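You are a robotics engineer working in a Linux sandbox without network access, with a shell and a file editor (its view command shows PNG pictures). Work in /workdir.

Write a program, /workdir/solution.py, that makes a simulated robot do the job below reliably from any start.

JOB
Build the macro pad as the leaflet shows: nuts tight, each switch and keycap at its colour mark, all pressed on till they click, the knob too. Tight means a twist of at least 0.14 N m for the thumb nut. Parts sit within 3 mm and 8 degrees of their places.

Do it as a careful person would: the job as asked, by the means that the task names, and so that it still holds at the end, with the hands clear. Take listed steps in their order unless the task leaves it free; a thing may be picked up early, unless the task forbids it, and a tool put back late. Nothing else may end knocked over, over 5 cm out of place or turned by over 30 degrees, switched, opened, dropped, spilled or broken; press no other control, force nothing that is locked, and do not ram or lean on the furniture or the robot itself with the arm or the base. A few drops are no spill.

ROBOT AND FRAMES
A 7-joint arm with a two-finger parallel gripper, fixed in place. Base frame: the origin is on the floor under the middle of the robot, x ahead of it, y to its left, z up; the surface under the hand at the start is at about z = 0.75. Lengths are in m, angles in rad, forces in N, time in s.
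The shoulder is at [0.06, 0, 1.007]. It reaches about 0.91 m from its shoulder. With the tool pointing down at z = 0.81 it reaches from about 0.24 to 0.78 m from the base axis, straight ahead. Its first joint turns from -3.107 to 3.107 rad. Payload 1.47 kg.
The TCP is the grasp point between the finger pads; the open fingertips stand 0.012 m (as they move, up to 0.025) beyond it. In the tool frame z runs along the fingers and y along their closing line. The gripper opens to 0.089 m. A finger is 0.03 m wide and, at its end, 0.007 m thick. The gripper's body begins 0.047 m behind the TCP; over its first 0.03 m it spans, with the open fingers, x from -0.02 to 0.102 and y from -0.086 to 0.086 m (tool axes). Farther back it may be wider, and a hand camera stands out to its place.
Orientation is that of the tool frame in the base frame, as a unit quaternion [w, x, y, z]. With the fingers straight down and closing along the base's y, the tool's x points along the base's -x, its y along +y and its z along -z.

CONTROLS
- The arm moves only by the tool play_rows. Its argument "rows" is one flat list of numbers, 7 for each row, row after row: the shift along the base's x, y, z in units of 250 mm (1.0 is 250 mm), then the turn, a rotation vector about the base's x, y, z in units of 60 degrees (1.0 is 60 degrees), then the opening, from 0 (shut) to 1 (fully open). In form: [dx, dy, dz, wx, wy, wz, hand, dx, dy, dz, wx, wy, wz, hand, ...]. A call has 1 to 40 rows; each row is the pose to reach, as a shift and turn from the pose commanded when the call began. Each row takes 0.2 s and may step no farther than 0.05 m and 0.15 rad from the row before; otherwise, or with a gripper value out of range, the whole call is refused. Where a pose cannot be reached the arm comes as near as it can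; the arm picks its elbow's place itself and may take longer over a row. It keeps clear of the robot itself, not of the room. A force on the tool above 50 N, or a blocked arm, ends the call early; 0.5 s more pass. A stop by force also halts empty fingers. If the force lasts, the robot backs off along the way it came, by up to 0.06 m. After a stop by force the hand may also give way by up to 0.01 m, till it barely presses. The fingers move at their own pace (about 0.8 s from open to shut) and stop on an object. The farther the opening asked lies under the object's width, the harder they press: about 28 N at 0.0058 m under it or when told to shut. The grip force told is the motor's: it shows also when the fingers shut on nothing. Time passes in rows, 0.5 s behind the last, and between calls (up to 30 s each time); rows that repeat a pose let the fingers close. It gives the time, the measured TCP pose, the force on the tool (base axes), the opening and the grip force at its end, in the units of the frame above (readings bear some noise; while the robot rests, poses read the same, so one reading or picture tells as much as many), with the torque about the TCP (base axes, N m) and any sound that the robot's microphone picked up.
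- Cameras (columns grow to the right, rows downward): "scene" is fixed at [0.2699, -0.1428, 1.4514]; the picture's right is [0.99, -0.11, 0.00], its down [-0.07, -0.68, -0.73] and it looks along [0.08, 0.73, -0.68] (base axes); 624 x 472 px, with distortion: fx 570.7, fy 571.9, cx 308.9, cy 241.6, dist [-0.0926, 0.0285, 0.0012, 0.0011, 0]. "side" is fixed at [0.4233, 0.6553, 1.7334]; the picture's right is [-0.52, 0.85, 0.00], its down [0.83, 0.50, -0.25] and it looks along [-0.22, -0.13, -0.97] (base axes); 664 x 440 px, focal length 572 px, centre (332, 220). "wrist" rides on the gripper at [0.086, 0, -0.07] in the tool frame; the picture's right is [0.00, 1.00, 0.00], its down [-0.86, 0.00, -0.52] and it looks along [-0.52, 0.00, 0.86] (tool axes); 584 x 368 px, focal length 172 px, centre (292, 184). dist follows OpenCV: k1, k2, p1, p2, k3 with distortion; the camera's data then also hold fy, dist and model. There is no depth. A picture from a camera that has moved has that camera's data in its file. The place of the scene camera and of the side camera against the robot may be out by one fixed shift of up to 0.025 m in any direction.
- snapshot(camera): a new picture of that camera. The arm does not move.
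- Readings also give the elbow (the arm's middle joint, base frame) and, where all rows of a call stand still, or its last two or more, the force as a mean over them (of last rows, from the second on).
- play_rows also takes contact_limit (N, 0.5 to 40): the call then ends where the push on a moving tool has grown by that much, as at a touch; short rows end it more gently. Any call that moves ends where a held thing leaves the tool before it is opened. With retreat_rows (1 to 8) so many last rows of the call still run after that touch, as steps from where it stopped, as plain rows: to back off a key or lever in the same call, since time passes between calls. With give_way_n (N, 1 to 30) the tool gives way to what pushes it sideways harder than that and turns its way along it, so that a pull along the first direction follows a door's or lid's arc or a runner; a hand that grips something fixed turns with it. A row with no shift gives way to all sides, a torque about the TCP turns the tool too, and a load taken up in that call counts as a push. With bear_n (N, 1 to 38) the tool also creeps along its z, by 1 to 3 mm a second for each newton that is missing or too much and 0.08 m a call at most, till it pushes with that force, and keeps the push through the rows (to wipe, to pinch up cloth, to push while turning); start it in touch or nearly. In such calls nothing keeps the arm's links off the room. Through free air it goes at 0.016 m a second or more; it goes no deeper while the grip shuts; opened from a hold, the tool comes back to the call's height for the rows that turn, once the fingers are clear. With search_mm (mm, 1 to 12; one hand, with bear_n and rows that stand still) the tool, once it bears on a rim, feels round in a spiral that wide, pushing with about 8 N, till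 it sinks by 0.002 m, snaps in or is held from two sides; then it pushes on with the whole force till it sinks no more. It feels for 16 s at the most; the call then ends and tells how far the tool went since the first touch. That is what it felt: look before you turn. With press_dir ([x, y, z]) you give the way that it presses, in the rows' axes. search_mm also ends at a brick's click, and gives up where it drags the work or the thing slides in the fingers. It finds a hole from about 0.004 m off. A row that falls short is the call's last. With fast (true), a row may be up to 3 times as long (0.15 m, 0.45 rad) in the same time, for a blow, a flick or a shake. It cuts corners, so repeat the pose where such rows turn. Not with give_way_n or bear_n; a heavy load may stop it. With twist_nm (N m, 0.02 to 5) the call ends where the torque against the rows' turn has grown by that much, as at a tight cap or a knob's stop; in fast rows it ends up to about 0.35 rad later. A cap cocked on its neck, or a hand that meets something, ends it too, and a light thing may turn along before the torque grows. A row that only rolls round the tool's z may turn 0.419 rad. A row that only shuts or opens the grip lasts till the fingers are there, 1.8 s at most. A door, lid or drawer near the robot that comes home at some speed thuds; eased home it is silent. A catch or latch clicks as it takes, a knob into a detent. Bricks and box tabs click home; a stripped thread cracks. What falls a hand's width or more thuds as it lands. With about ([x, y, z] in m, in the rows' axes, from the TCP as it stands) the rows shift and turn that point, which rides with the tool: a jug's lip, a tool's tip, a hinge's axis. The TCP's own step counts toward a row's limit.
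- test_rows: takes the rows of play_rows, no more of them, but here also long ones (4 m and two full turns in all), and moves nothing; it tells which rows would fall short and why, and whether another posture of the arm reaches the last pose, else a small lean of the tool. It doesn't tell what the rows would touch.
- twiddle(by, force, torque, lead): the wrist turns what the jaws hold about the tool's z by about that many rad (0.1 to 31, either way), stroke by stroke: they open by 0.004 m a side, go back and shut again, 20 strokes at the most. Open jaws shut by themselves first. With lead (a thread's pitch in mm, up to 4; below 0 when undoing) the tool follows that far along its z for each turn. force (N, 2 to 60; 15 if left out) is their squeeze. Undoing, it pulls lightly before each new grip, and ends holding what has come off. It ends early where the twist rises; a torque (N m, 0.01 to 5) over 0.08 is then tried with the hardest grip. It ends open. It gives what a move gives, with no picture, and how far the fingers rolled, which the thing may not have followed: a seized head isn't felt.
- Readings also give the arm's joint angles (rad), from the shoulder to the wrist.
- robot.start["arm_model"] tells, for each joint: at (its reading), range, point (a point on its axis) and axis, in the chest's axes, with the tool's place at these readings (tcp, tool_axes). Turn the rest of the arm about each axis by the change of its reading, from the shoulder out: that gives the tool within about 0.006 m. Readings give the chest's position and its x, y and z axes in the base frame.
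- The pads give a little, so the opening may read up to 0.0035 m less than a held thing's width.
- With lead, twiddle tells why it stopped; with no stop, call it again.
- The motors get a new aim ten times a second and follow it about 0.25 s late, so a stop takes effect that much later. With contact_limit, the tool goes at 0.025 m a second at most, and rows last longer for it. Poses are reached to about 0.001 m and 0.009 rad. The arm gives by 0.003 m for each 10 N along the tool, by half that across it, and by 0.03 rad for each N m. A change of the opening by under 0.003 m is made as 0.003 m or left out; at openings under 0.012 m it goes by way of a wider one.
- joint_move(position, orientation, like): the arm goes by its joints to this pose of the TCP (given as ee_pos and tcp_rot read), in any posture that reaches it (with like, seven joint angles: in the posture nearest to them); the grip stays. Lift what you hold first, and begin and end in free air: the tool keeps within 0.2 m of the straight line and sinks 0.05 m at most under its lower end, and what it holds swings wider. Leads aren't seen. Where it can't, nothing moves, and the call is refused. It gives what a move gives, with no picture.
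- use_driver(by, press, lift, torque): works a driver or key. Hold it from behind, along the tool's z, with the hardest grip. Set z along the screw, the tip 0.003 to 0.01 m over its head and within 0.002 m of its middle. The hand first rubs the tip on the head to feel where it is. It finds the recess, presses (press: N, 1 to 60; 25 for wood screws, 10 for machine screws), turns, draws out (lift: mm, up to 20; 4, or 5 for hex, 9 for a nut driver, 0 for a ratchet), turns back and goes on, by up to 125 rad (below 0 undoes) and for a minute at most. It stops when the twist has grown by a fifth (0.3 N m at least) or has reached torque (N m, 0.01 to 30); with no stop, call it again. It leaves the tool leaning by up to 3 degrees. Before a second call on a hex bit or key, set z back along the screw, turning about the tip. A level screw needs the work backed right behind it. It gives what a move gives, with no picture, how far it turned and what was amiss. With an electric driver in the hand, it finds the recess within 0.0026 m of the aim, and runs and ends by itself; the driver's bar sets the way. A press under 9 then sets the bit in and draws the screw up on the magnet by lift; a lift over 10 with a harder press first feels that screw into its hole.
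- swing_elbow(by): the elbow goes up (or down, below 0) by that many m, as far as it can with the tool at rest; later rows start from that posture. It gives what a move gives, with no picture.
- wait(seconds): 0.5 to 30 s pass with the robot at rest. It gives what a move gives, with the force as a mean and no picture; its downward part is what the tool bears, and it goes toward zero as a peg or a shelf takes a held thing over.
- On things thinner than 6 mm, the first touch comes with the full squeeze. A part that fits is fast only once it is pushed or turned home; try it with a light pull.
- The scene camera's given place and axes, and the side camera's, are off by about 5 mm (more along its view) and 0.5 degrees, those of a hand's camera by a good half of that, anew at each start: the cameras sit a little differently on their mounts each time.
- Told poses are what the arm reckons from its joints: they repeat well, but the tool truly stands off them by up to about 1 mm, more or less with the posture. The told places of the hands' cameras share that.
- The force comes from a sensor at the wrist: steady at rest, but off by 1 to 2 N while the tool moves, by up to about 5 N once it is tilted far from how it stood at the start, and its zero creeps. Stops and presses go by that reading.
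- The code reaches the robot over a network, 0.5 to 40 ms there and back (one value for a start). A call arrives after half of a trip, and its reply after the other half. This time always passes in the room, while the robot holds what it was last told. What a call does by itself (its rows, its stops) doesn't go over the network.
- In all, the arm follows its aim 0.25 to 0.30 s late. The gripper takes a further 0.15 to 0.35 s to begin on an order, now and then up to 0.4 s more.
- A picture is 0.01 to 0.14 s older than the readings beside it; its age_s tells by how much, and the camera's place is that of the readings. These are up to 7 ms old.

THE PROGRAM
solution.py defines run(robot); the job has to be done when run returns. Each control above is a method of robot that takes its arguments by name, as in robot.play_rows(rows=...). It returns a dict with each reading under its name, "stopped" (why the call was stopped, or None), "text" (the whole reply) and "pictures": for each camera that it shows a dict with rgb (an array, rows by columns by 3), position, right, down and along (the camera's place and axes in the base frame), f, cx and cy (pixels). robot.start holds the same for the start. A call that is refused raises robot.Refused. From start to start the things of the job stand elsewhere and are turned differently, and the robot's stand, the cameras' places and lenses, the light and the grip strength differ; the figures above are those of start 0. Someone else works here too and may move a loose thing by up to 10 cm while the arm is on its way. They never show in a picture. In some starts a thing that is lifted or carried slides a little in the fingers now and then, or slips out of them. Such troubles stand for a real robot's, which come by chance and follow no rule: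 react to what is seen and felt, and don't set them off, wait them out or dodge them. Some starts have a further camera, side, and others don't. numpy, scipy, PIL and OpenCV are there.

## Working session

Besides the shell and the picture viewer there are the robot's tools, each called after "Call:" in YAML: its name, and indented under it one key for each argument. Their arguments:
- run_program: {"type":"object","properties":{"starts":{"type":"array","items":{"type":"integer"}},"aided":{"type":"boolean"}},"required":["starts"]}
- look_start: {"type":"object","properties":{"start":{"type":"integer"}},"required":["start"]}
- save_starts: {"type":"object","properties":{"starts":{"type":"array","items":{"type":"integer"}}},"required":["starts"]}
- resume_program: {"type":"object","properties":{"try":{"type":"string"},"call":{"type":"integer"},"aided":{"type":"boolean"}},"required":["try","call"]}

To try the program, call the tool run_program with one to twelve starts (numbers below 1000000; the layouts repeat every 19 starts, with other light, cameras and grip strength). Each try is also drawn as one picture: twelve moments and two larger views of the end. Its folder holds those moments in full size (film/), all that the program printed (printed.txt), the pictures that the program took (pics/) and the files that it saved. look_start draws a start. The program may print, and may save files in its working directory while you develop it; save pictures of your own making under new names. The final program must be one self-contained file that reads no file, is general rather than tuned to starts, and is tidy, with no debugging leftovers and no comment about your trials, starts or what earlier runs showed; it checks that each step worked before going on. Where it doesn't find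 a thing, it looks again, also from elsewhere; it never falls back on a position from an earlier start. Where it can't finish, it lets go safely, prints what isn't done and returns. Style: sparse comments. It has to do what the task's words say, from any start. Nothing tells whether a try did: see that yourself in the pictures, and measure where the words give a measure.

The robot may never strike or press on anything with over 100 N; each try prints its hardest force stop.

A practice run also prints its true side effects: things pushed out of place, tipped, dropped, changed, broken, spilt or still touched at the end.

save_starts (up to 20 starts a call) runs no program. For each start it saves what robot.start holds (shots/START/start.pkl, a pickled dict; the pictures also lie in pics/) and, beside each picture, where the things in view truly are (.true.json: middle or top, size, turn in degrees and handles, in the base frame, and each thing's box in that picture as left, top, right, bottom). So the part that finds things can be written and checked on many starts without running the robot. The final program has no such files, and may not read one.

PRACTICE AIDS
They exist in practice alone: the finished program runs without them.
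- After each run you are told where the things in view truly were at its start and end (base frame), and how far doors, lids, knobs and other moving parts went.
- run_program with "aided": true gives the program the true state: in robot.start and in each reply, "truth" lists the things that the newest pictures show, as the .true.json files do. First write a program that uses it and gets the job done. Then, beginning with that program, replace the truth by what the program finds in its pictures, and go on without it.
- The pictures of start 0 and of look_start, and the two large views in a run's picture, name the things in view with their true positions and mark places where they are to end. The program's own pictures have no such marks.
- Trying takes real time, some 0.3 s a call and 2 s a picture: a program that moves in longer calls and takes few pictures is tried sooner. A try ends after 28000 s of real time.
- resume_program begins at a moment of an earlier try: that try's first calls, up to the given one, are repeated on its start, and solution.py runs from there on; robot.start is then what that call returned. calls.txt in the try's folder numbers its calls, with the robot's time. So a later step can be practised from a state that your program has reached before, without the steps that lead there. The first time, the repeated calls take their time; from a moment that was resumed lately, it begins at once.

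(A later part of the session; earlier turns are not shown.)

```bash
cd /workdir && cat src/f_grasp.py src/g_eyes.py
```

```text
# ---------------------------------------------------------------- choosing a grasp

UPRIGHT, TOPPLED = np.radians(4.5), np.radians(38)
# how far the finger's back stands from its pad, at which height over the tip
FINGER_STEPS = np.array([(10, 7.3), (12.3, 7.3), (15, 14.8), (18, 22), (21, 22), (24, 37), (2, 7), (2, 15), (2, 24), (2, 37)]) * MM
BODY = box_corners((-0.02, 0.04, 0.102), np.linspace(-0.086, 0.086, 7), (-0.047,))


def fingertips(opening, width):
    """The fingers' ends, over their way from `opening` to `width`."""
    ys = np.linspace(width / 2 + 0.5 * MM, opening / 2 + FINGER_THICK, 4)
    return box_corners(np.linspace(-1, 1, 9) * FINGER_HALF, np.r_[-ys, ys], (tip_depth(width),))


def hand_points(opening, width):
    steps = [box_corners(np.linspace(-1, 1, 9) * FINGER_HALF, (-opening / 2 - out, opening / 2 + out), (tip_depth(opening) - up,))
             for out, up in FINGER_STEPS]
    return np.concatenate([fingertips(opening, width), *steps, BODY])


def clear_of_backdrop(mat, tool):
    """The leaflet and other things stand behind the mat."""
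    body = mat.local(tool.at(BODY))
    return bool((body[:, 1] < MAT_SIZE[1] / 2 + 0.07 + 0.7 * body[:, 2]).all())


class Grasp:
    """The fingers close on `faces` (two point sets) round `middle`, which lies `offset` along the tool's x.
    The fingertips reach `depth` under the middle, measured along `up`. With `ready` it is fit for building in."""

    def __init__(self, R, middle, faces, up, depth, offset, ready, cost):
        self.faces, self.ready, self.cost = faces, ready, cost + 8 * (not ready)
        self.width = float(np.ptp(np.concatenate(faces) @ R[:, 1]))
        lean = up @ R
        past = (depth - lean[0] * offset - abs(lean[0]) * FINGER_HALF - abs(lean[1]) * self.width / 2) / -lean[2]
        self.tool = Pose(R, middle - R @ (offset, 0, tip_depth(self.width) - past))
        self.opening = self.width + 10 * MM

    def hold(self, tool):
        """How well the pads cover both faces, from 0 to 1."""
        local = [tool.local(face) for face in self.faces]
        return min(float(np.mean(ramp(tip_depth(self.width) - p[:, 2], 0, 3 * MM) * (abs(p[:, 0]) < FINGER_HALF))) for p in local)

    def fit_among(self, tight, roomy):
        """Draws the hand back till it is clear of the things round it, and returns the whole cost."""
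        options = []
        for room, cost in ((10 * MM, 0), (6 * MM, 0.7)):
            tool, hand = self.tool, hand_points(self.width + room, self.width)
            for _ in range(3):
                tool = tool.shifted(tool.R[:, 2] * min(0, tight.gap(tool.at(hand)) - 0.3 * MM) / -tool.R[2, 2])
            hold = self.hold(tool)
            if hold > 0.2 and tight.gap(tool.at(hand)) > 0 and reachable(tool) and clear_of_backdrop(tight.mat, tool):
                cost += 6 * max(0, 0.7 - hold) + 8 * (hold < 0.3) + 1.5 * (roomy.gap(tool.at(hand)) < -MM)
                cost += ramp(spare_reach(tool), 0.03, 0) + ramp(abs(wrist_roll(tool)), 1.8, MAX_ROLL)
                options.append((self.cost + cost, tool, self.width + room))
        cost, self.tool, self.opening = min(options, key=lambda option: option[0], default=(np.inf, self.tool, self.opening))
        return cost


def part_grasps(kind, pose, wanted):
    """Grasps of a small part. `wanted` is the pitch and offset with which it can be built in."""
    points, axis, upright = pose.at(kind.shape.points), pose.R[:, 2], pose.tilt < UPRIGHT
    normals = [n for n in pose.R.T if abs(n[2]) < 0.72] if kind.square else [level(a + heading(axis)) for a in np.radians(range(0, 180, 15))]
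    for normal in normals:
        across = level(heading(normal))
        along = points @ across
        faces = [points[along < along.min() + 1.2 * MM], points[along > along.max() - 1.2 * MM]]
        middle = pose.p + across * ((along.min() + along.max()) / 2 - pose.p @ across)
        slant = abs(normal[2]) if kind.square else min(abs(across @ axis), np.linalg.norm(np.cross(across, axis)))
        depth = kind.height / 2 - kind.floor if upright else pose.p[2] - points[:, 2].min() - 0.5 * MM
        for yaw in heading(across) + np.array([0.5, -0.5]) * np.pi:
            rights = pose.tilt > 2.4 or level(yaw) @ level(heading(axis)) > 0.7
            for pitch, offset in {wanted, *((p, o * MM) for p in (0, 0.15, 0.3, 0.5) for o in (0, -8, 8))}:
                cost = 2 * pitch + 8 * slant + 3 * (pose.tilt > TOPPLED and not (rights and offset < 0)) + 30 * abs(offset)
                yield Grasp(pointing_down(yaw, pitch), middle, faces, UP, depth, offset, upright and (pitch, offset) == wanted, cost)


def layer_grasps(layer, pose):
    aslant = abs(pose.R[2, 1])
    for y, width in layer.strips:
        for x in np.array([0, 15, -15, 30, -30, 45, -45, 65, -65]) * MM:
            faces = [pose.at(box_corners(x + np.linspace(-14, 14, 15) * MM, (y + s * width / 2,), (layer.thickness,))) for s in (-1, 1)]
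            for yaw in (0, np.pi):
                for pitch in np.radians([0, 8, 16, 24, 32]):
                    cost = 40 * abs(x) + 3 * pitch + 1.5 * (width < WIDTH)
                    ready = abs(x) < 0.05 and pitch < 0.5
                    yield Grasp(pose.R @ pointing_down(yaw, pitch), pose.at((x, y, 0)), faces, pose.R[:, 2], 3.5 * MM, 0, ready, cost)
                    if aslant > 0.1:
                        yield Grasp(pointing_down(pose.yaw + yaw, pitch), pose.at((x, y, 0)), faces, UP, 3.5 * MM + aslant * width / 2, 0, False, cost + 2)
    if layer is BOARD:
        shaft = pose.at(box_corners((SHAFT * MM,), (0,), np.linspace(9, 18, 10) * MM))
        for yaw in np.radians(range(0, 360, 15)):
            faces = [shaft + s * 3 * MM * level(pose.yaw + yaw + np.pi / 2) for s in (-1, 1)]
            for pitch in np.radians([0, 15, 25, 35, 45]):
                cost = 2 * pitch + 2 * abs(np.cos(yaw))
                yield Grasp(pointing_down(pose.yaw + yaw, pitch), shaft[5], faces, UP, 8 * MM, -12 * MM * np.sin(pitch), False, cost)


def best_grasp(grasps, tight, roomy, failed):
    best, lowest = None, np.inf
    for grasp in sorted(grasps, key=lambda grasp: grasp.cost):
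        if grasp.cost > lowest:
            break
        cost = grasp.fit_among(tight, roomy)
        cost += 4 * sum(np.linalg.norm(tool.p - grasp.tool.p) < 0.02 and abs(tool.R[:, 1] @ grasp.tool.R[:, 1]) > 0.9 for tool in failed)
        if cost < lowest:
            best, lowest = grasp, cost
    return best


# ---------------------------------------------------------------- looking round

DESK_HEIGHT = 0.75
TRAVEL = 0.048


class Stuck(Exception):
    pass


class Station:
    """The arm and its camera at the mat. `load` is the thing in the fingers and `held` its pose in the tool frame."""

    def __init__(self, robot):
        self.robot, self.arm = robot, Arm(robot)
        self.mount, self.gain = Pose(np.eye(3), np.zeros(3)), np.ones(3)
        self.mat = self.load = self.held = None

    def adopt(self, view, masked=True):
        view.camera, view.rgb, view.cache = view.told @ self.mount, (view.raw * self.gain).astype(np.float32), {}
        view.free[2:-2, 2:-2] = 1
        if masked:
            view.hide_gripper()
        return view

    def look(self, masked=True):
        return self.adopt(View(self.robot.snapshot(camera="wrist")["pictures"]["wrist"], self.arm.opening), masked)

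    def lowest_points(self):
        points = hand_points(0.02, 0.02)
        return np.r_[points, self.held.at(self.load.kind.hull)] if self.arm.holding else points

    def aloft(self, tool):
        """The pose, raised till the hand and its load pass over everything on the mat."""
        return tool.shifted(UP * max(0, self.mat.p[2] + TRAVEL - tool.at(self.lowest_points())[:, 2].min()))

    def rise(self):
        top = self.aloft(self.arm.aim)
        if top.p[2] > self.arm.aim.p[2] + 2 * MM:
            self.arm.fly(top, step=0.012, rest=0)

    def go(self, *targets, grip=None):
        """Up, across and down to the last target. False if something was met."""
        self.rise()
        tops = [self.aloft(target) for target in targets]
        if not self.arm.fly(*tops, grip=grip):
            note("fly stopped", self.arm.stopped)
            return False
        return tops[-1].p[2] < targets[-1].p[2] + MM or self.arm.move(targets[-1], contact_limit=5, rest=1)

    def over(self, point, yaw, height=0.0, pitch=0.0):
        """The tool pose that puts the camera straight over a point."""
        R = pointing_down(yaw, pitch)
        return self.aloft(Pose(R, (*(point - R @ CAMERA_IN_TOOL.p)[:2], self.mat.p[2] + height)))

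    def sweep(self, height=0.135, y=-0.02):
        """Pictures of the whole mat, going out with the camera one way and coming back with it the other way."""
        views = []
        for yaw, stops in ((np.pi, (0.2, 0.06, -0.08, -0.22, -0.36)), (0, (-0.2, -0.06, 0.08, 0.22, 0.36))):
            for x in stops:
                self.go(self.over(self.mat.at((x, y, 0)), self.mat.yaw + yaw, height), grip=FULL_OPEN)
                views.append(self.look())
        return views

    def inspect(self, point):
        """Two close pictures of a place. The hand leans out toward a far one."""
        out, views = azimuth(point), []
        for side in (1, -1) if wrist_roll(self.arm.aim) > 0 else (-1, 1):
            for roll, pitch in ((0.9, 0), (0.6, 0.25), (0.45, 0.5)):
                eye = point + 0.027 * side * level(out + np.pi / 2) + (0.02 - 0.1 * pitch) * level(out)
                tool = self.over(eye, out + side * roll, pitch=pitch)
                if spare_reach(tool) > 0:
                    break
            while not clear_of_backdrop(self.mat, tool):
                tool = tool.shifted(0.01 * (UP - self.mat.R[:, 1]))
            self.go(tool, grip=max(self.arm.grip, 0.05))
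            views.append(self.look())
        return views

    def get_bearings(self):
        """Finds the mat, and the camera's true mount and colour cast. Returns pictures of the mat."""
        arm, start = self.arm, self.robot.start["pictures"]
        views = [View(start["scene"]), self.adopt(View(start["wrist"], arm.opening))]
        self.mat, merit = find_mat(views, DESK_HEIGHT + MAT_SIZE[2])
        note("mat", merit, self.mat)
        arm.unwind(within_reach(self.over(self.mat.at((0.1, -0.02, 0)), self.mat.yaw + np.pi, 0.24)))
        views = self.sweep()
        fingers = []
        for opening in (FULL_OPEN, 0.04):
            arm.fly(self.over(self.mat.at((0.22, -0.03, 0)), self.mat.yaw, 0.09), grip=opening, rest=4)
            fingers.append(self.look(masked=False))
        self.mount = calibrate(views, fingers, self.mat.shifted(-3 * MM * UP))
        patch = plane_grid(self.mat, (-0.05, 0.3), (-0.1, 0.04), 4 * MM)
        self.gain = 100 / np.median(np.concatenate([rgb[seen] for rgb, seen in (view.from_above(patch) for view in views)]), 0)
        views = [self.adopt(view) for view in views]
        self.mat = fit_mat(views, self.mat)
        note("mat", self.mat, score(MAT_OUTLINE, views, self.mat), self.mount)
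        return views
```

```bash
cd /workdir && cat src/h_bench.py
```

```text
# ---------------------------------------------------------------- finding, taking and setting down

class Thing:
    """A part of the kit. Its foot is to end at (x, y, z) mm on the base, after sliding down by `travel`."""

    def __init__(self, kind, x, y, z, travel):
        self.kind, self.flat, self.travel = kind, isinstance(kind, Layer), travel * MM
        self.foot = np.zeros(3) if self.flat else -UP * kind.height / 2
        self.seat = Pose(np.eye(3), np.array([x, y, z]) * MM - self.foot)
        self.pose, self.built, self.failed = None, False, []


class Bench(Station):
    def __init__(self, robot, things):
        super().__init__(robot)
        self.things, self.base, self.parts_area = things, None, None

    def others(self, thing):
        return [other for other in self.things if other is not thing and other.pose is not None]

    def relief(self, thing, margin=0.0, layers=True):
        known = [solid for other in self.others(thing) if layers or other.built or not other.flat for solid in solids_of(other.kind, other.pose)]
        return Relief(self.mat, known + solids(BASE_BLOCKS, self.base), margin)

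    def survey(self):
        views = self.get_bearings()
        for attempt in range(3):
            for thing in self.things:
                if thing.flat:
                    merit, pose = find_layer(thing.kind, views, self.mat)
                    thing.pose = pose if merit > 0.3 else None
                    note(thing.kind.name, merit, pose)
            layers = [thing.pose for thing in self.others(None)]
            merit, self.base = find_base(views, self.mat, layers)
            note("base", merit, self.base)
            if merit > 0.3:
                break
            views = self.sweep(0.1, 0.02 * attempt)
        else:
            raise Stuck("the base isn't found")
        small = [thing for thing in self.things if not thing.flat]
        found = find_parts(views, Relief(self.mat), [thing.kind for thing in small], lambda p: any(on_layer(pose, p) for pose in layers + [self.base]))
        for kind, pose in found:
            next(thing for thing in small if thing.kind is kind and thing.pose is None).pose = pose
        xs = [self.mat.local(pose.p)[0] for _, pose in found] or [0.0, 0.2]
        self.parts_area = max(min(xs), 0.03 - MAT_SIZE[0] / 2) + 0.02, min(max(xs), MAT_SIZE[0] / 2 - 0.035)
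        note("missing", [thing.kind.name for thing in self.things if thing.pose is None])

    def occupied(self, thing, point):
        return any(np.linalg.norm(point - other.pose.p) < 7 * MM for other in self.others(thing)
                   if not other.flat and (other.built or other.kind is thing.kind))

    def confirm(self, thing, views, guess):
        """Takes the thing's pose from close pictures, if they show it near the guess."""
        kind = thing.kind
        if thing.flat:
            pose = either_way(kind, views, fit_layer(kind, views, guess))
            merit = min(score(kind.shape, views, pose), score(kind.details, views, pose) + 0.15)
            note("confirm", kind.name, merit, pose)
            if merit < 0.4:
                return False
        else:
            relief = self.relief(thing)
            merit, pose = fit_part(kind, views, guess.p, relief)
            note("confirm", kind.name, merit, pose)
            if merit < 0.45 or self.occupied(thing, pose.p):
                return False
            for twin in self.things:
                if twin.kind is not kind and kind.square and twin.kind.colour == kind.colour and not twin.built:
                    rival, where = fit_part(twin.kind, views, pose.p, self.relief(twin) if twin.pose is None else Relief(self.mat))
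                    if rival > merit:
                        note("twin", rival)
                        thing.pose, twin.pose = twin.pose, where
                        return False
            pose = refine(kind.shape, views, pose, FREE * (1, 1, 1, 0.3, 0.3, kind.square), reaches=(1.5, 1.5))
        thing.pose = pose
        return True

    def search(self, thing, views, refuted):
        def taken(point):
            return self.occupied(thing, point) or any(np.linalg.norm(point - other) < 7 * MM for other in refuted)

        if not thing.flat:
            return next((pose for _, pose in find_parts(views, self.relief(thing), [thing.kind], taken)), None)
        merit, pose = max((find_layer(thing.kind, views, self.mat, height) for height in (5 * MM, 22 * MM)), key=lambda result: result[0])
        return pose if merit > 0.25 and not taken(pose.p) else None

    def locate(self, thing):
        """Looks where the thing was last, then round that place, then over the whole desk."""
        views, refuted = [], []
        if thing.pose is not None:
            views = self.inspect(thing.pose.p)
            if self.confirm(thing, views, thing.pose):
                return
        for sweep in (None, (0.135, -0.02), (0.1, 0.07), (0.1, -0.1)):
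            views = self.sweep(*sweep) if sweep else views
            for _ in range(2 if views else 0):
                guess = self.search(thing, views, refuted)
                note("search", thing.kind.name, guess)
                if guess is None:
                    break
                if self.confirm(thing, self.inspect(guess.p), guess):
                    return
                refuted.append(guess.p)
        raise Stuck(f"the {thing.kind.name} isn't found")

    def let_go(self, room=6 * MM):
        """Opens a little and draws the fingers back along their length."""
        arm = self.arm
        arm.set_grip(arm.opening + room)
        arm.shift(-0.02 * arm.aim.R[:, 2], step=0.007)
        self.rise()

    def take(self, thing, wanted):
        """Grips the thing. Returns the grasp, or None where it missed."""
        arm, kind = self.arm, thing.kind
        grasps = layer_grasps(kind, thing.pose) if thing.flat else part_grasps(kind, thing.pose, wanted)
        grasp = best_grasp(grasps, self.relief(thing, 1.2 * MM), self.relief(thing, 3.5 * MM), thing.failed)
        if grasp is None:
            raise Stuck(f"the fingers can't get at the {kind.name}")
        note("grasp", grasp.ready, grasp.cost, grasp.hold(grasp.tool), grasp.width, grasp.opening, thing.pose.inverse() @ grasp.tool)
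        if not self.go(grasp.tool.shifted(-0.026 * grasp.tool.R[:, 2]), grip=grasp.opening):
            thing.failed.append(grasp.tool)
            return None
        view = self.look()
        pose = refine(kind.shape, [view], thing.pose, np.array([2 * MM, 2 * MM, 0, 0, 0, 0.02 * (kind not in (NUT, KNOB))]))
        note("hover", score(kind.shape, [view], pose, kind.colour), thing.pose.inverse() @ pose)
        if score(kind.shape, [view], pose, kind.colour) < 0.15:
            return None
        tool, thing.pose = pose @ thing.pose.inverse() @ grasp.tool, pose
        tips = fingertips(grasp.opening, grasp.opening)
        dip = tip_depth(grasp.width) - tip_depth(grasp.opening)
        gap = self.relief(thing, -1.5 * MM).gap(tool.at(tips))
        if gap < dip + 1.6 * MM:
            # a thin hold: take the height from a touch on the support
            if not arm.move(tool.shifted(UP * 3 * MM), tool.shifted(-UP * (gap + 2.5 * MM)), step=0.003, rest=1, contact_limit=3):
                note("touched", arm.pose.p - tool.p, gap)
                if abs(arm.pose.p[2] + gap - tool.p[2]) < 3 * MM:
                    thing.pose = pose = pose.shifted(UP * (arm.pose.p[2] + gap - tool.p[2]))
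                    tool = Pose(tool.R, (*tool.p[:2], arm.pose.p[2] + gap))
                    arm.shift(UP * (gap - 0.6 * MM * thing.flat))
        else:
            arm.move(tool, rest=1, contact_limit=4)
        short = (tool.p - arm.pose.p) @ tool.R[:, 2]
        if short < 2 * MM or grasp.hold(grasp.tool.shifted(-short * tool.R[:, 2])) > 0.25:
            arm.set_grip(0)
            note("gripped", arm.opening, arm.squeeze, arm.force, short)
            if abs(arm.opening - grasp.width) < (3 if grasp.ready else 5) * MM:
                self.load, self.held, arm.holding = thing, arm.pose.inverse() @ pose, arm.opening
                self.held = self.held.shifted(EY * ((tool.inverse() @ pose).p[1] - self.held.p[1]))
                return grasp
            arm.set_grip(grasp.opening)
        note("missed", short)
        thing.failed.append(tool)
        arm.shift(-0.02 * tool.R[:, 2])
        return None

    def measure_load(self, view):
        """Takes the load's pose in the fingers from a picture. False if it isn't seen near where it was."""
        kind, tool = self.load.kind, self.arm.pose
        guess = tool @ self.held
        if self.load.flat:
            pose = fit_layer(kind, [view], guess, 0.8)
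        else:
            spread = np.array([2 * MM, 0, 1.5 * MM, 0.06, 0.1, 0.03 * kind.square])
            pose = evolve(kind.shape, [view], guess.R[None], guess.p[None], spread, kind.colour,
                          lambda R, p: 15 * np.linalg.norm(p - guess.p, axis=1), tool.R, keep=12, brood=16)[0]
            pose = refine(kind.shape, [view], pose, spread / 2 + (0, 0.3 * MM, 0, 0, 0, 0), tool.R, (1.5, 1.5))
        merit = score(kind.shape, [view], pose, kind.colour)
        note("in hand", merit, Pose(tool.R.T @ pose.R @ guess.R.T @ tool.R, (pose.p - guess.p) @ tool.R))
        if merit > 0.3:
            self.held = tool.inverse() @ pose
        return merit > 0.3

    def places_for_part(self, thing):
        """Tool poses that stand the load on a free patch of the mat, or tip it toward standing."""
        top = self.held.R[:, 2]
        pitch = wrap(np.arctan2(top[0], -top[2]) - 0.8) + 0.8
        tips = pitch > -TOPPLED and abs(top[1]) < 0.8
        spots = plane_grid(self.mat, self.parts_area, (-0.09, 0.1), 0.01).reshape(-1, 3)
        crowd = sum(self.relief(thing, margin)(spots) > self.mat.p[2] + MM for margin in (0.014, 0.02, 0.026, 0.034))
        for spot, near in zip(spots[crowd < 4], crowd[crowd < 4]):
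            for roll in np.arange(-3, 4) * 0.6:
                R = pointing_down(azimuth(spot) + roll, np.clip(pitch, -0.25, 1.1) if tips else 0)
                turned = abs(roll) if tips else 5 * abs(wrap(heading(R @ top) - azimuth(spot)))
                cost = np.linalg.norm(spot - self.arm.aim.p) + 0.15 * near + 0.02 * turned + 0.1 * (np.linalg.norm(spot - SHOULDER) > 0.7)
                yield cost, Pose(R, spot - R @ self.held.p)

    def places_for_layer(self, thing):
        """Tool poses that lay the load level where an upright hand reaches it, on the mat or aslant on other layers."""
        small, whole, now = self.relief(thing, 0.014, layers=False), self.relief(thing), self.arm.aim @ self.held
        for spot in plane_grid(self.mat, (-0.36, 0.3), (-0.1, 0.101), 0.0125).reshape(-1, 3):
            for yaw in self.mat.yaw + wrap(now.yaw - self.mat.yaw, np.pi) * np.array([1, 0.5, 0]):
                pose = Pose.flat(*spot, now.yaw + wrap(yaw - now.yaw, np.pi))
                points = pose.at(thing.kind.hull)
                if small(points).max() < spot[2] + MM and spare_reach(Pose(pointing_down(0), spot + 0.03 * UP)) > 0.01:
                    under = whole(points)
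                    flush = any(abs(wrap(other.pose.yaw - yaw, np.pi)) < 0.15 and abs(other.pose.local(spot)[1]) < 0.01
                                for other in self.others(thing) if other.flat)
                    cost = np.linalg.norm(spot - now.p) + 30 * (under.max() - under.mean()) + flush + (self.mat.local(points)[:, 1].min() < -0.14)
                    yield cost, pose @ self.held.inverse()

    def set_down(self):
        arm, thing = self.arm, self.load
        self.rise()
        self.measure_load(self.look())
        relief, points = self.relief(thing, 2 * MM), self.held.at(thing.kind.hull)
        hand = hand_points(arm.opening + 6 * MM, arm.opening)
        for _, tool in sorted((self.places_for_layer if thing.flat else self.places_for_part)(thing), key=lambda place: place[0]):
            gaps = relief.gap(tool.at(points)), relief.gap(tool.at(hand))
            tool = tool.shifted(-min(gaps) * UP)
            if gaps[0] < gaps[1] + 8 * MM and reachable(tool) and clear_of_backdrop(self.mat, tool):
                note("set down", tool)
                if self.go(tool.shifted(0.012 * UP)):
                    arm.move(tool.shifted(-6 * MM * UP), step=0.003, contact_limit=2.5)
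                break
        else:
            arm.shift(-UP * (relief.gap(arm.aim.at(np.r_[points, hand])) + 6 * MM), step=0.003, contact_limit=2.5)
        thing.pose = arm.pose @ self.held
        self.let_go(9 * MM)
```

```bash
cd /workdir && cat src/i_job.py
```

```text
# ---------------------------------------------------------------- the steps

TIGHT, THREAD = 0.19, 0.8 * MM
ASIDE = 5 * MM


class Job(Bench):
    def __init__(self, robot):
        things = [Thing(layer, 0, 0, z, top - z) for layer, z, top in ((BOARD, 14, STUD_TOP), (SPACER, 16, STUD_TOP), (PLATE, 20, SHAFT_TOP))]
        things += [Thing(NUT, x, y, PLATE_TOP, STUD_TOP - PLATE_TOP) for x, y, _ in HOLES[::-1] / MM]
        things += [Thing(SWITCHES[colour], x, 0, PLATE_TOP - 5, 5) for colour, x in zip(COLOURS, KEYS)]
        things += [Thing(KEYCAPS[colour], x, 0, PLATE_TOP + 7, 3.6) for colour, x in zip(COLOURS, KEYS)]
        things += [Thing(KNOB, SHAFT, 0, PLATE_TOP + 3, 8)]
        super().__init__(robot, things)
        self.plate, self.bases = things[2], []

    def measure_base(self):
        """The base as the hand sees it either way round, since the arm's small errors go with its posture."""
        for way in (1, -1):
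            views = []
            for x in (0.13, -0.02):
                self.go(self.over(self.base.at((way * x, 0, 0)), heading(way * self.base.R[:, 0])), grip=0.07)
                views.append(self.look())
            self.base = refine(BASE + STUDS, views, self.base, FREE * (1, 1, 0.03, 0, 0, 1))
            note("base", self.base, score(BASE, views, self.base), score(STUDS, views, self.base))
            self.bases.append(self.base)

    def offset(self, thing):
        return (self.base @ thing.seat).local(thing.pose.p)

    def at_seat(self, thing):
        miss = self.offset(thing)
        turned = abs(wrap(thing.pose.yaw - self.base.yaw)) if thing.flat else 0
        return np.linalg.norm(miss[:2]) < 3 * MM and abs(miss[2]) < 3 * MM and max(thing.pose.tilt, turned) < (0.028 if thing.flat else 0.14)

    def height_over(self, thing):
        return self.arm.pose.at(self.held.at(thing.foot))[2] - self.base.at(thing.seat.at(thing.foot))[2]

    def stack(self, thing):
        """Lowers a layer over the studs. Where it meets one, it tries the likeliest other spot."""
        arm, rng = self.arm, np.random.default_rng(0)
        base = self.bases[int(self.held.R[0, 0] < 0)]
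        mouth = (base @ thing.seat).shifted(thing.travel * UP)
        high = mouth.shifted(0.02 * UP) @ self.held.inverse()
        halfway = between(arm.aim, high, 1.0)
        halfway = halfway[len(halfway) // 2]
        self.go(halfway.shifted(-self.mat.R[:, 1] * max(0, self.mat.local(halfway.p)[1])), high)
        if not self.measure_load(self.look()):
            return False
        errors = rng.normal(size=(2000, 3)) * (0.8 * MM, 0.7 * MM, 0.003)
        belief, trial = np.ones(len(errors)), np.zeros(3)

        def passes(trial):
            dx, dy, yaw = (errors - trial).T
            return np.prod([ramp(np.hypot(dx, dy + yaw * x), 1.15 * MM, 0.65 * MM) for x in HOLES[:, 0]], 0)

        for attempt in range(10):
            if attempt % 3 == 2 and not self.measure_load(self.look()):
                return False
            target = mouth @ Pose.flat(*trial[:2], 3 * MM, trial[2]) @ self.held.inverse()
            arm.move(target, rest=1, contact_limit=4)
            arm.settle(target)
            arm.shift(UP * (4.5 * MM - self.height_over(thing)), step=0.0015, contact_limit=2.5)
            there = mouth.inverse() @ arm.pose @ self.held
            note("try", trial, there, arm.force, bool(arm.stopped))
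            if there.p[2] < -4.5 * MM - (thing.kind is PLATE) * 2 * MM:
                thing.pose = base @ thing.seat
                self.let_go(8 * MM)
                return self.confirm(thing, self.inspect(self.base.p), thing.pose) and self.at_seat(thing)
            belief *= 1 - 0.9 * passes(np.r_[there.p[:2], there.yaw])
            trial = max(errors[:400], key=lambda trial: passes(trial) @ belief)
            arm.shift(UP * (3 * MM - there.p[2]), step=0.004)
        return False

    def steady(self, view, gripped, slack):
        """Whether the load still sits in the fingers as it was gripped."""
        if not self.measure_load(view):
            return False
        lean = np.arccos(np.clip(self.held.R[:, 2] @ gripped.R[:, 2], -1, 1))
        return np.linalg.norm(self.held.p - gripped.p) < 2.8 * MM and lean < slack

    def nut_hold(self, thing):
        """The pitch and offset of the fingers on a nut, and how far they can roll either way."""
        stud = self.base.at(thing.seat.p) + 0.005 * UP
        for pitch, offset, roll in ((0, 0, 2.4), (0.15, -8 * MM, 1.0), (0.15, -8 * MM, 0.7), (0.3, -8 * MM, 0.8), (0.3, -8 * MM, 0.5)):
            R = pointing_down(azimuth(stud) + roll, pitch)
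            if spare_reach(Pose(R, stud - R @ (offset, 0, 0.022))) > 3 * MM:
                break
        return pitch, offset, roll

    def screw_on(self, thing):
        arm, gripped = self.arm, self.held
        pitch, _, roll = self.nut_hold(thing)
        seat = self.base.at(thing.seat.p)

        def tool(angle, height):
            R = pointing_down(azimuth(seat) + angle, pitch)
            return Pose(R, seat + height * UP - R @ self.held.p)

        self.go(tool(roll, thing.travel + 8 * MM))
        for _ in range(3):
            if not self.steady(self.look(), gripped, 0.09):
                return False
            target = tool(roll, thing.travel + 2.5 * MM)
            arm.move(target, rest=1)
            arm.settle(target)
            arm.bear(6, 10, search_mm=3, press_dir=[0, 0, -1])
            note("nut on", self.height_over(thing), (arm.pose @ self.held).p - seat, arm.force, arm.stopped)
            if self.height_over(thing) < thing.travel - 1.2 * MM:
                break
            arm.move(tool(roll, thing.travel + 8 * MM), contact_limit=6, rest=1)
        else:
            return False
        seat = np.r_[(arm.pose @ self.held).p[:2], seat[2]]
        height, turned = self.height_over(thing) - MM, 0.0
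        thing.pose = self.base @ thing.seat
        while turned < 11 * 2 * np.pi:
            arm.shift(UP * (tool(roll, height).p[2] - arm.aim.p[2]))
            idle = arm.torque[2]
            angles = np.linspace(roll, -roll + 0.4 * (roll > 2), int(roll * 15) + 1)[1:]
            arm.play([tool(angle, height - THREAD * (roll - angle) / (2 * np.pi)) for angle in angles], twist_nm=TIGHT)
            turned += roll - wrist_roll(arm.pose)
            note("stroke", turned, self.height_over(thing), arm.force, arm.torque[2] - idle, arm.opening, bool(arm.stopped))
            if arm.stopped or arm.torque[2] - idle > TIGHT / 2:
                for _ in range(8):
                    if arm.torque[2] - idle > TIGHT:
                        self.let_go(4 * MM)
                        return self.confirm(thing, self.inspect(seat), thing.pose) and self.at_seat(thing)
                    angle = wrist_roll(arm.aim)
                    arm.play([tool(angle - 0.06, self.height_over(thing))])
                    note("snug", arm.torque[2] - idle)
            # beside the encoder's shaft the fingers must ride high
            height = 0.5 * MM if pitch else 3 * MM
            arm.set_grip(NUT.width + 4.5 * MM)
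            arm.fly(*[tool(angle, height) for angle in np.linspace(wrist_roll(arm.aim), roll, 1 + int(roll * 16))], rest=0)
            arm.set_grip(0)
            if abs(arm.opening - NUT.width) > 2 * MM:
                break
            arm.holding = arm.opening
        arm.set_grip(NUT.width + 4.5 * MM)
        return False

    def upright_at(self, point, grip_point):
        """The tool along the pad with `grip_point` (tool frame) at the point, leaning out only as far as the reach demands."""
        for lean in np.radians(np.arange(0, 8, 0.5)):
            R = turn(level(azimuth(point) - np.pi / 2) * lean) @ pointing_down(self.base.yaw + np.pi)
            if spare_reach(Pose(R, point - R @ grip_point)) > SPARE:
                break
        return Pose(R, point - R @ grip_point)

    def place_of(self, thing):
        """Where the thing's foot is to end; the plate has some play on the studs."""
        return np.r_[self.plate.pose.at((*thing.seat.p[:2], 0))[:2], self.base.at(thing.seat.at(thing.foot))[2]]

    def press_on(self, thing):
        arm, gripped = self.arm, self.held

        def tool(height):
            return self.upright_at(self.place_of(thing) + height * UP, self.held.at(thing.foot))

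        self.go(tool(thing.travel + 8 * MM))
        for _ in range(3):
            view = self.look()
            if not self.steady(view, gripped, 0.17):
                return False
            for other in self.things:
                if not other.flat and (other.built or other is thing):
                    view.hide((other.pose if other.built else arm.pose @ self.held).at(other.kind.hull), 1)
            plate = refine(PLATE.shape, [view], self.plate.pose, np.array([0.3 * MM, 0.3 * MM, 0, 0, 0, 0.001]))
            note("plate", self.base.inverse() @ plate, score(PLATE.shape, [view], plate))
            if np.linalg.norm((plate.p - self.base.p)[:2]) < 2.5 * MM:
                self.plate.pose = plate
            target = tool(thing.travel + 2.5 * MM)
            arm.move(target, rest=1)
            arm.settle(target)
            arm.snapped = False
            arm.bear(14, 10, search_mm=3)
            note("search", self.height_over(thing), arm.pose.p - target.p, arm.snapped, arm.stopped)
            if not arm.snapped and self.height_over(thing) < max(thing.travel - 1.5 * MM, 2.5 * MM):
                arm.bear(16)
                note("bear", self.height_over(thing), arm.snapped)
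            if arm.snapped or self.height_over(thing) < 2.8 * MM:
                thing.pose = Pose(self.base.R, self.place_of(thing) - thing.foot)
                self.let_go()
                return arm.snapped or self.press_home(thing)
            arm.move(tool(thing.travel + 8 * MM), contact_limit=6, rest=1)
        return False

    def press_home(self, thing):
        """Pushes on the thing's top with shut fingers till it clicks."""
        arm, top = self.arm, self.place_of(thing) + UP * (thing.kind.height + 4 * MM)
        arm.set_grip(0)
        self.go(self.upright_at(top, np.array([ASIDE * thing.kind.square, 0, tip_depth(0)])))
        for force in (16, 23, 28, 34):
            if not arm.snapped:
                arm.bear(force, 8)
                note("press", force, arm.force, arm.snapped)
        return arm.snapped

    def attempt(self, thing):
        """One try at building a thing in, from wherever it lies. True once it sits."""
        arm, kind = self.arm, thing.kind
        self.locate(thing)
        if thing.flat and self.at_seat(thing):
            return True
        wanted = self.nut_hold(thing)[:2] if kind is NUT else (0, ASIDE * (kind is not KNOB))
        grasp = self.take(thing, wanted)
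        if grasp is None:
            return False
        if not arm.shift(0.008 * UP, step=0.003, contact_limit=8):
            note("held fast", arm.force)
            self.let_go()
            return kind is not NUT and self.at_seat(thing)
        self.rise()
        if grasp.ready and (self.stack if thing.flat else self.screw_on if kind is NUT else self.press_on)(thing):
            return True
        if arm.holding:
            self.set_down()
        return False

    def build_in(self, thing):
        for _ in range(12):
            try:
                thing.built = self.attempt(thing)
            except Slipped:
                thing.pose = self.arm.pose @ self.held
                thing.pose = thing.pose.shifted(-UP * self.relief(thing).gap(thing.pose.at(thing.kind.hull)))
                note("SLIPPED", thing.pose)
            if thing.built:
                note("BUILT", thing.kind.name)
                if thing is self.plate:
                    thing.pose = Pose.flat(*thing.pose.p[:2], self.base.at(thing.seat.p)[2], thing.pose.yaw)
                return
        raise Stuck(f"the {thing.kind.name} won't go on")

    def withdraw(self):
        try:
            if self.arm.holding:
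                self.set_down()
        except Slipped:
            pass
        if self.mat is not None:
            self.rise()
            self.arm.fly(Pose(self.arm.aim.R, (*self.arm.aim.p[:2], self.mat.p[2] + 0.2)))


def run(robot):
    job = Job(robot)
    try:
        job.survey()
        job.measure_base()
        for thing in job.things:
            job.build_in(thing)
        print("The macro pad is built.")
    except (Stuck, robot.Refused) as reason:
        print(f"Stopped: {reason}. Not done:", ", ".join(thing.kind.name for thing in job.things if not thing.built))
    job.withdraw()
```

```bash
cd /workdir && cat src/e_parts.py
```

```text
# ---------------------------------------------------------------- the parts (drawn in mm)

LENGTH, WIDTH = 232 * MM, 54 * MM
HOLES = np.array([(-101, 8, 0), (101, 8, 0)]) * MM
KEYS = [-72.5 + 22.5 * i for i in range(6)]
SHAFT, MARKS = 72, -18
# heights over the underside of the base
BASE_TOP, PLATE_TOP, STUD_TOP, SHAFT_TOP = 14, 22, 29.4, 33


class Kind:
    """A small part, with its frame at its middle. The fingertips stay `floor` over its foot;
    `blocks` (x, y, top, half length, half width, rounding) cover it as seen from above."""

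    def __init__(self, name, colour, shape, height, width, square, floor, blocks):
        self.name, self.colour, self.square = name, colour, square
        self.height, self.width, self.floor = height * MM, width * MM, floor * MM
        self.shape = shape.lowered(self.height / 2)
        self.hull = self.shape.points[::3].astype(float)
        self.blocks = np.array(blocks) * MM - (0, 0, self.height / 2, 0, 0, 0)


def keycap(colour):
    top = 10.9
    legends = {"red": [circle(6.8, top, sides=12)], "orange": [rect(6.6, 6.6, top)], "yellow": [circle(8.6, top, sides=4)],
               "green": [cross(9.6, 2.4, top)], "blue": [circle(9, top, sides=12), circle(4, top, sides=8)],
               "purple": [rect(8.6, 8.6, top), rect(4.4, 4.4, top)]}
    shape = loft([rect(17.5, 17.5, 0), rect(17.5, 17.5, 4.3), rect(13.4, 13.4, top)], 2.5, 0.3, 1)
    shape = sum((decal(ring, 2) for ring in legends[colour]), shape)
    return Kind(colour + " keycap", colour, shape, top, 18, True, 0.8, [(0, 0, top, 9, 9, 0)])


def switch(colour):
    foot = rect(13.6, 13.6, 0)
    body = [row for a, b in zip(foot, np.roll(foot, -1, 0)) for row in edge_rows(a, b, unit(unit(a + b) - 0.3 * UP), 0 * UP, 2.5 * MM, 0, 0)]
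    housing = loft([rect(15.5, 15.5, 4.8), rect(15.5, 15.5, 9.7), rect(12.6, 12.6, 11.6)], 2.5, 0.3, 1)
    shape = housing + Shape(body) + decal(cross(4.1, 1.3, 15.4), 2)
    return Kind(colour + " switch", colour, shape, 15.4, 15.6, True, 5.6, [(0, 0, 11.6, 7.8, 7.8, 0), (0, 0, 15.4, 0, 0, 2.5)])


KEYCAPS, SWITCHES = {c: keycap(c) for c in COLOURS}, {c: switch(c) for c in COLOURS}
NUT = Kind("thumb nut", "brass", loft([circle(21.5, 0), circle(21.5, 10.6)], 3, 0.7, 1) + decal(circle(6.3, 10.6, sides=12), 2),
           10.6, 21.6, False, 2, [(0, 0, 10.6, 0, 0, 11)])
KNOB = Kind("knob", None, loft([circle(22, 0), circle(22, 15), circle(20.3, 16)], 3, 0.7, 0), 16, 22, False, 5, [(0, 0, 16, 0, 0, 11)])


class Layer:
    """A flat part. Its frame lies at the middle of its underside, with the stud holes toward +y.
    `strips` (middle, width) are what the fingers can close on."""

    colour = None

    def __init__(self, name, thickness, rings=(), windows=(), blocks=(), strips=()):
        self.name, self.thickness = name, thickness * MM
        self.details = Shape([row for hole in HOLES for row in decal(circle(6.7, thickness, hole[:2] / MM, 12), 2).rows])
        self.details = sum((decal(ring, 4) for ring in rings), self.details)
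        self.shape = sum((decal(rect(*size, thickness), 5) for size in [(LENGTH / MM, WIDTH / MM), *windows]), self.details)
        self.hull = box_corners(np.linspace(-0.5, 0.5, 24) * LENGTH, np.linspace(-0.5, 0.5, 7) * WIDTH, (0,))
        self.blocks = np.array([(0, 0, thickness, LENGTH / 2 / MM, WIDTH / 2 / MM, 0), *blocks]) * MM
        self.strips = np.array([(0, WIDTH / MM), *strips]) * MM


BOARD = Layer("circuit board", 2, [rect(11.9, 11.9, 5.1, (SHAFT, 0))], blocks=[(SHAFT, 0, 5.5, 6, 6, 0), (SHAFT, 0, 19, 0, 0, 3)])
SPACER = Layer("spacer", 4, windows=[(171.8, 23.6)], strips=[(-19.4, 15.2), (19.4, 15.2)])
PLATE = Layer("switch plate", 2, [circle(7.7, 2, (SHAFT, 0), 12)] + [rect(14.8, 14.8, 2, (x, 0)) for x in KEYS]
              + [rect(16, 7, 2, (x, MARKS)) for x in KEYS])
BASE = loft([rect(230.5, 53.2, z, (0, 0.35)) for z in (2, 13)], 5, 1)
STUDS = Shape([row for x, y, _ in HOLES / MM
               for row in loft([circle(d, z, (x, y), 12) for d, z in ((4.4, 13), (4.4, 29), (3, 30))], 1.5, 0.3).rows])
BASE_BLOCKS = np.array([(0, 0, BASE_TOP, 116, 27, 0)] + [(x, y, STUD_TOP, 0, 0, 2.5) for x, y, _ in HOLES / MM]) * MM
MAT_OUTLINE = decal(rect(MAT_SIZE[0] / MM, MAT_SIZE[1] / MM, 0), 8)


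def solids(blocks, pose):
    """Blocks as (frame of the top face, half sizes, rounding)."""
    return [(pose @ Pose.flat(*block[:3], 0), block[3:5], block[5]) for block in blocks]


def solids_of(kind, pose):
    if isinstance(kind, Layer) or pose.tilt < 0.15:
        return solids(kind.blocks, pose)
    frame = Pose.flat(*pose.p, heading(min(pose.R.T, key=lambda axis: abs(axis[2]))))
    points = frame.local(pose.at(kind.shape.points))
    low, high = points.min(0), points.max(0)
    return solids(np.array([[*(low + high)[:2] / 2, high[2], *(high - low)[:2] / 2, 0]]), frame)


class Relief:
    """The heights of the known things on the desk, each grown sideways by `margin`."""

    CORNER, SIZE = np.array([-0.7, -0.3]), np.array([1400, 700])

    def __init__(self, mat, things=(), margin=0.0):
        self.mat = mat
        self.z = np.full(self.SIZE[::-1], mat.p[2] - MAT_SIZE[2])
        for top, half, rounding in [(mat, np.array(MAT_SIZE[:2]) / 2, 0), *things]:
            cells = self.cells(top.at(box_corners(*np.outer(half + rounding + margin + MM, (-1, 1)), (0,))))
            (x0, y0), (x1, y1) = cells.min(0), cells.max(0) + 1
            gx, gy = np.meshgrid(np.arange(x0, x1) * MM + self.CORNER[0], np.arange(y0, y1) * MM + self.CORNER[1])
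            d = mat.at(np.dstack([gx, gy, 0 * gx])) - top.p
            d[..., 2] = -d[..., :2] @ top.R[:2, 2] / top.R[2, 2]
            out = abs(d @ top.R[:, :2]) - half
            inside = np.linalg.norm(np.maximum(out, 0), axis=2) + np.minimum(out.max(2), 0) <= rounding + margin
            patch = self.z[y0:y1, x0:x1]
            patch[inside] = np.maximum(patch, top.p[2] + d[..., 2])[inside]

    def cells(self, points):
        return np.clip(np.round((self.mat.local(points)[..., :2] - self.CORNER) / MM).astype(int), 0, self.SIZE - 1)

    def __call__(self, points):
        cells = self.cells(points)
        return self.z[cells[..., 1], cells[..., 0]]

    def gap(self, points):
        return (points[..., 2] - self(points)).min(-1)


# ---------------------------------------------------------------- finding them

def nearest_views(views, point, count):
    def merit(view):
        return float(lookup(view.free, view.project(point + 0.012 * np.r_[np.eye(3)[:2], -np.eye(3)[:2]])).mean()) / np.linalg.norm(view.camera.p - point)
    return [view for view in sorted(views, key=merit, reverse=True)[:count] if merit(view) > 0]


def overhead(views, grid, paint):
    """The weighted mean over the pictures of paint(view), seen from straight above."""
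    total, weights = 0, 0
    for view in views:
        uv = view.project(grid)
        weight = (lookup(view.free, uv) > 0.99) / ((grid - view.camera.p) ** 2).sum(2) ** 2
        total, weights = total + lookup(paint(view), uv) * weight, weights + weight
    return (total / np.maximum(weights, 1e-6)).astype(np.float32), weights > 0


def peaks(image, radius, count, floor):
    image, found = image.copy(), []
    while len(found) < count and image.max() > floor:
        row, column = np.unravel_index(image.argmax(), image.shape)
        found.append((row, column))
        cv2.circle(image, (int(column), int(row)), radius, -1e9, -1)
    return found


DESK = (-0.48, 0.48), (-0.18, 0.22)


def colour_spots(views, relief, colour, count):
    grid = plane_grid(relief.mat, *DESK, 2 * MM)
    grid[..., 2] = relief(grid) + 6 * MM
    share, _ = overhead(views, grid, lambda view: colour_share(view, colour))
    core, wide = cv2.GaussianBlur(share, (0, 0), 2.2), cv2.GaussianBlur(share, (0, 0), 8)
    return [grid[spot] for spot in peaks(core - 1.4 * wide, 8, count, 0.07)]


def round_spots(views, mat, radius, heights, count):
    """Where the pictures agree on a level circle of that radius."""
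    step, best, places = MM, 0, 0
    gx, gy = np.meshgrid(*[np.arange(-16, 17)] * 2)
    ring, angle = np.exp(-0.5 * (np.hypot(gx, gy) - radius / step) ** 2), 2 * np.arctan2(gy, gx)
    for height in heights:
        grid = plane_grid(mat.shifted(height * UP), *DESK, step)
        total, weights = 0, 1e-6
        for view in views:
            rgb, seen = view.from_above(grid)
            grey = cv2.GaussianBlur(np.log(rgb.mean(2) + 30), (0, 0), 0.8)
            dx, dy = (cv2.Sobel(grey, -1, *order, ksize=1, scale=0.5) for order in ((1, 0), (0, 1)))
            norm = dx * dx + dy * dy + 0.015 ** 2
            weight = cv2.erode(seen.astype(np.float32), np.ones((9, 9))) / ((grid - view.camera.p) ** 2).sum(2) ** 2
            total, weights = total + np.array([dx * dx - dy * dy, 2 * dx * dy]) / norm * weight, weights + weight
        found = sum(correlate(part / weights, (ring * wave(angle) / ring.sum()).astype(np.float32)) for part, wave in zip(total, (np.cos, np.sin)))
        places, best = np.where((found > best)[..., None], grid, places), np.maximum(found, best)
    return [places[spot] for spot in peaks(best, 14, count, 0.08)]


def fit_part(kind, views, near, relief, span=4 * MM):
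    """The best pose of a loose part near a point, and its score. It may stand, lean, or lie on its side or top."""
    spins = np.radians(np.arange(0, 90, 15)) if kind.square else [0.0]

    def floating(R, p):
        gap = relief.gap(np.einsum("hij,nj->hni", R, kind.hull) + p[:, None])
        return np.minimum(0.3, 30 * np.maximum(0, -gap - 2.5 * MM)) + np.minimum(0.1, 10 * np.maximum(0, gap - 3 * MM))

    def leaning(tilts, count, spins):
        return [turn(level(2 * np.pi * i / count) * tilt) @ turn(UP * (spin + 2 * np.pi * i / count)) for tilt in tilts for i in range(count) for spin in spins]

    families = [(leaning([0], 1, spins), 0.0, 0.0), (leaning([0.4], 6, spins[::2]), 0.25, 0.03), (leaning([1.0, 1.45], 12, [0.0]), 0.25, 0.06)]
    if kind.colour in COLOURS:
        families.append((leaning([np.pi], 1, spins), 0.1, 0.1))
    shifts = box_corners(*[(-span, 0, span)] * 2, (0,))
    results = []
    for turns, give, doubt in families:
        R = np.repeat(turns, len(shifts), 0)
        p = np.tile(shifts, (len(turns), 1)) + near
        p[:, 2] -= relief.gap(np.einsum("hij,nj->hni", R, kind.hull) + p[:, None])
        spread = np.array([2.5 * MM, 2.5 * MM, 2 * MM, give, give, 0.2 * kind.square])
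        pose = evolve(kind.shape, views, R, p, spread, kind.colour, floating, keep=12)[0]
        pose = refine(kind.shape, views, pose, FREE * (1, 1, 1, give > 0, give > 0, kind.square), reaches=(2, 1.5))
        results.append((score(kind.shape, views, pose, kind.colour) - doubt - floating(pose.R[None], pose.p[None])[0], pose))
    return max(results, key=lambda result: result[0])


def fit_mat(views, rough):
    shifts = box_corners(*[np.arange(-21, 22, 3) * MM] * 2, (0,))
    R = np.array([turn(UP * yaw) @ rough.R for yaw in np.radians(np.arange(-3, 3.1, 1))])
    pose = evolve(MAT_OUTLINE, views, np.repeat(R, len(shifts), 0), np.tile(shifts, (len(R), 1)) + rough.p, np.array([3, 3, 2, 0, 0, 10]) * MM)[0]
    return refine(MAT_OUTLINE, views, pose, FREE * (1, 1, 1, 0, 0, 1))


def find_parts(views, relief, wanted, taken):
    """One pose for each of the wanted kinds that the pictures show, as (kind, pose) pairs."""
    options = []
    for colour in {kind.colour for kind in wanted}:
        spots = colour_spots(views, relief, colour, 5) if colour else round_spots(views, relief.mat, 10.5 * MM, (16 * MM, 11 * MM), 24)
        for spot in spots:
            near = nearest_views(views, spot, 4)
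            for kind in {kind for kind in wanted if kind.colour == colour} if near else ():
                if colour or plainness(near, spot) > 0.6 and not taken(spot):
                    merit, pose = fit_part(kind, near, spot, relief)
                    options.append((merit, kind, pose))
    found, wanted = [], list(wanted)
    for merit, kind, pose in sorted(options, key=lambda option: (option[1] is KNOB, -option[0])):
        if kind in wanted and merit > 0.3 and not taken(pose.p) and all(np.linalg.norm(pose.p - other.p) > 0.013 for _, other in found):
            wanted.remove(kind)
            found.append((kind, pose))
    return found


def plainness(views, point):
    """The share of colourless pixels round a point."""
    patch = point + box_corners(*[np.linspace(-5, 5, 5) * MM] * 2, (0,))
    return float(np.mean([hue_sat(view.from_above(patch)[0][None])[1] < 0.3 for view in views]))


def on_layer(pose, points, margin=0.0):
    return (abs(pose.local(points)[..., :2]) < (LENGTH / 2 + margin, WIDTH / 2 + margin)).all(-1)


def whiteness(view):
    _, sat, value = hue_sat(view.rgb)
    return ramp(sat, 0.3, 0.2) * ramp(value, 115, 150)


def layer_guesses(layer, views, frame):
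    """Rough level poses of a layer, from its colours seen from above."""
    step, size = 3 * MM, 91
    grid = plane_grid(frame, (-0.6, 0.6), (-0.25, 0.25), step)

    def bar(length, width, yaw, centre=(0, 0)):
        return bar_kernel(size, length, width, yaw, step, centre)

    def contrast(inner, outer):
        return inner / inner.sum() - outer / outer.sum()

    if layer is PLATE:
        images = [overhead(views, grid, lambda view: colour_share(view, colour))[0] for colour in COLOURS]
    else:
        images = [overhead(views, grid, whiteness if layer is SPACER else lambda view: colour_share(view, "board"))[0]]
    guesses = []
    for yaw in np.radians(np.arange(0, 360 if layer is PLATE else 180, 3)):
        if layer is PLATE:
            marks = [bar(0.016, 0.007, yaw, (x * MM, MARKS * MM)) for x in KEYS]
            kernels = [contrast(mark, bar(0.14, 0.03, yaw, (-0.016, -0.012)) - mark) / 6 for mark in marks]
        else:
            body = bar(LENGTH, WIDTH, yaw) - bar(0.172, 0.023, yaw) * (layer is SPACER)
            kernels = [contrast(body, bar(LENGTH + 0.02, WIDTH + 0.02, yaw) - body)]
        fit = sum(correlate(image, kernel) for image, kernel in zip(images, kernels))
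        spot = np.unravel_index(fit.argmax(), fit.shape)
        guesses.append((fit[spot], Pose.flat(*grid[spot], frame.yaw + yaw)))
    kept = []
    for _, pose in sorted(guesses, key=lambda guess: -guess[0]):
        if all(np.linalg.norm(pose.p - other.p) > 0.02 or abs(wrap(pose.yaw - other.yaw)) > 0.2 for other in kept):
            kept.append(pose)
    return kept[:2]


def fit_layer(layer, views, guess, spread=1.0):
    rng = np.random.default_rng(0)
    spread = spread * np.array([4 * MM, 4 * MM, 4 * MM, 0.15, 0.03, 0.02])
    steps = rng.normal(size=(300, 6)) * spread * rng.uniform(0, 1, (300, 1))
    R, p = guess.R @ turn(steps[:, 3:]), guess.p + steps[:, :3] @ guess.R.T
    pose = evolve(layer.shape, views, R, p, spread * 0.7, axes=guess.R, keep=16)[0]
    return refine(layer.shape, views, pose, FREE)


def either_way(layer, views, pose):
    """The pose or its half turn, whichever puts the holes where they show."""
    other = refine(layer.shape, views, pose @ Pose.flat(0, 0, 0, np.pi), FREE)
    return max((pose, other), key=lambda pose: score(layer.details, views, pose))


def find_layer(layer, views, mat, height=9 * MM):
    results = []
    for guess in layer_guesses(layer, views, mat.shifted(height * UP)):
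        near = nearest_views(views, guess.p, 5) or views
        pose = either_way(layer, near, fit_layer(layer, near, guess))
        results.append((score(layer.shape, near, pose), pose))
    return max(results, key=lambda result: result[0])


def find_base(views, mat, layers):
    """The block with the two studs: a bar of the layers' size that is none of them."""
    step = 2 * MM
    grid = plane_grid(mat.shifted(BASE_TOP * MM * UP), (-0.45, 0.45), (-0.2, 0.2), step)
    gx, gy = np.gradient(cv2.GaussianBlur(overhead(views, grid, lambda view: np.log(view.rgb.mean(2) + 30))[0], (0, 0), 0.7))[::-1]
    norm = gx * gx + gy * gy + 0.02 ** 2
    field = np.array([gx * gx - gy * gy, 2 * gx * gy]) / norm
    for pose in layers:
        field[:, on_layer(pose, grid, 8 * MM)] = 0
    guesses = []
    for yaw in np.radians(np.arange(-90, 90, 2)):
        ky, kx = np.gradient(cv2.GaussianBlur(bar_kernel(131, LENGTH, WIDTH, yaw, step), (0, 0), 0.8))
        fit = correlate(field[0], kx * kx - ky * ky) + correlate(field[1], 2 * kx * ky)
        fit[(abs(mat.local(grid)[..., :2]) > np.array(MAT_SIZE[:2]) / 2 - 0.02).any(2)] = 0
        guesses += [(fit[spot], Pose.flat(*grid[spot][:2], mat.p[2], mat.yaw + yaw)) for spot in peaks(fit, 15, 2, 0)]
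    results = []
    for _, guess in sorted(guesses, key=lambda guess: -guess[0])[:4]:
        near = nearest_views(views, guess.p, 6)
        pose = evolve(BASE, near, guess.R[None], guess.p[None], np.array([3, 3, 0, 0, 0, 15]) * MM, brood=16, keep=12)[0]
        pose = refine(BASE, near, pose, FLAT)
        results += [(score(BASE, near, pose) + score(STUDS, near, way), way) for way in (pose, pose @ Pose.flat(0, 0, 0, np.pi))]
    return max(results, key=lambda result: result[0])
```

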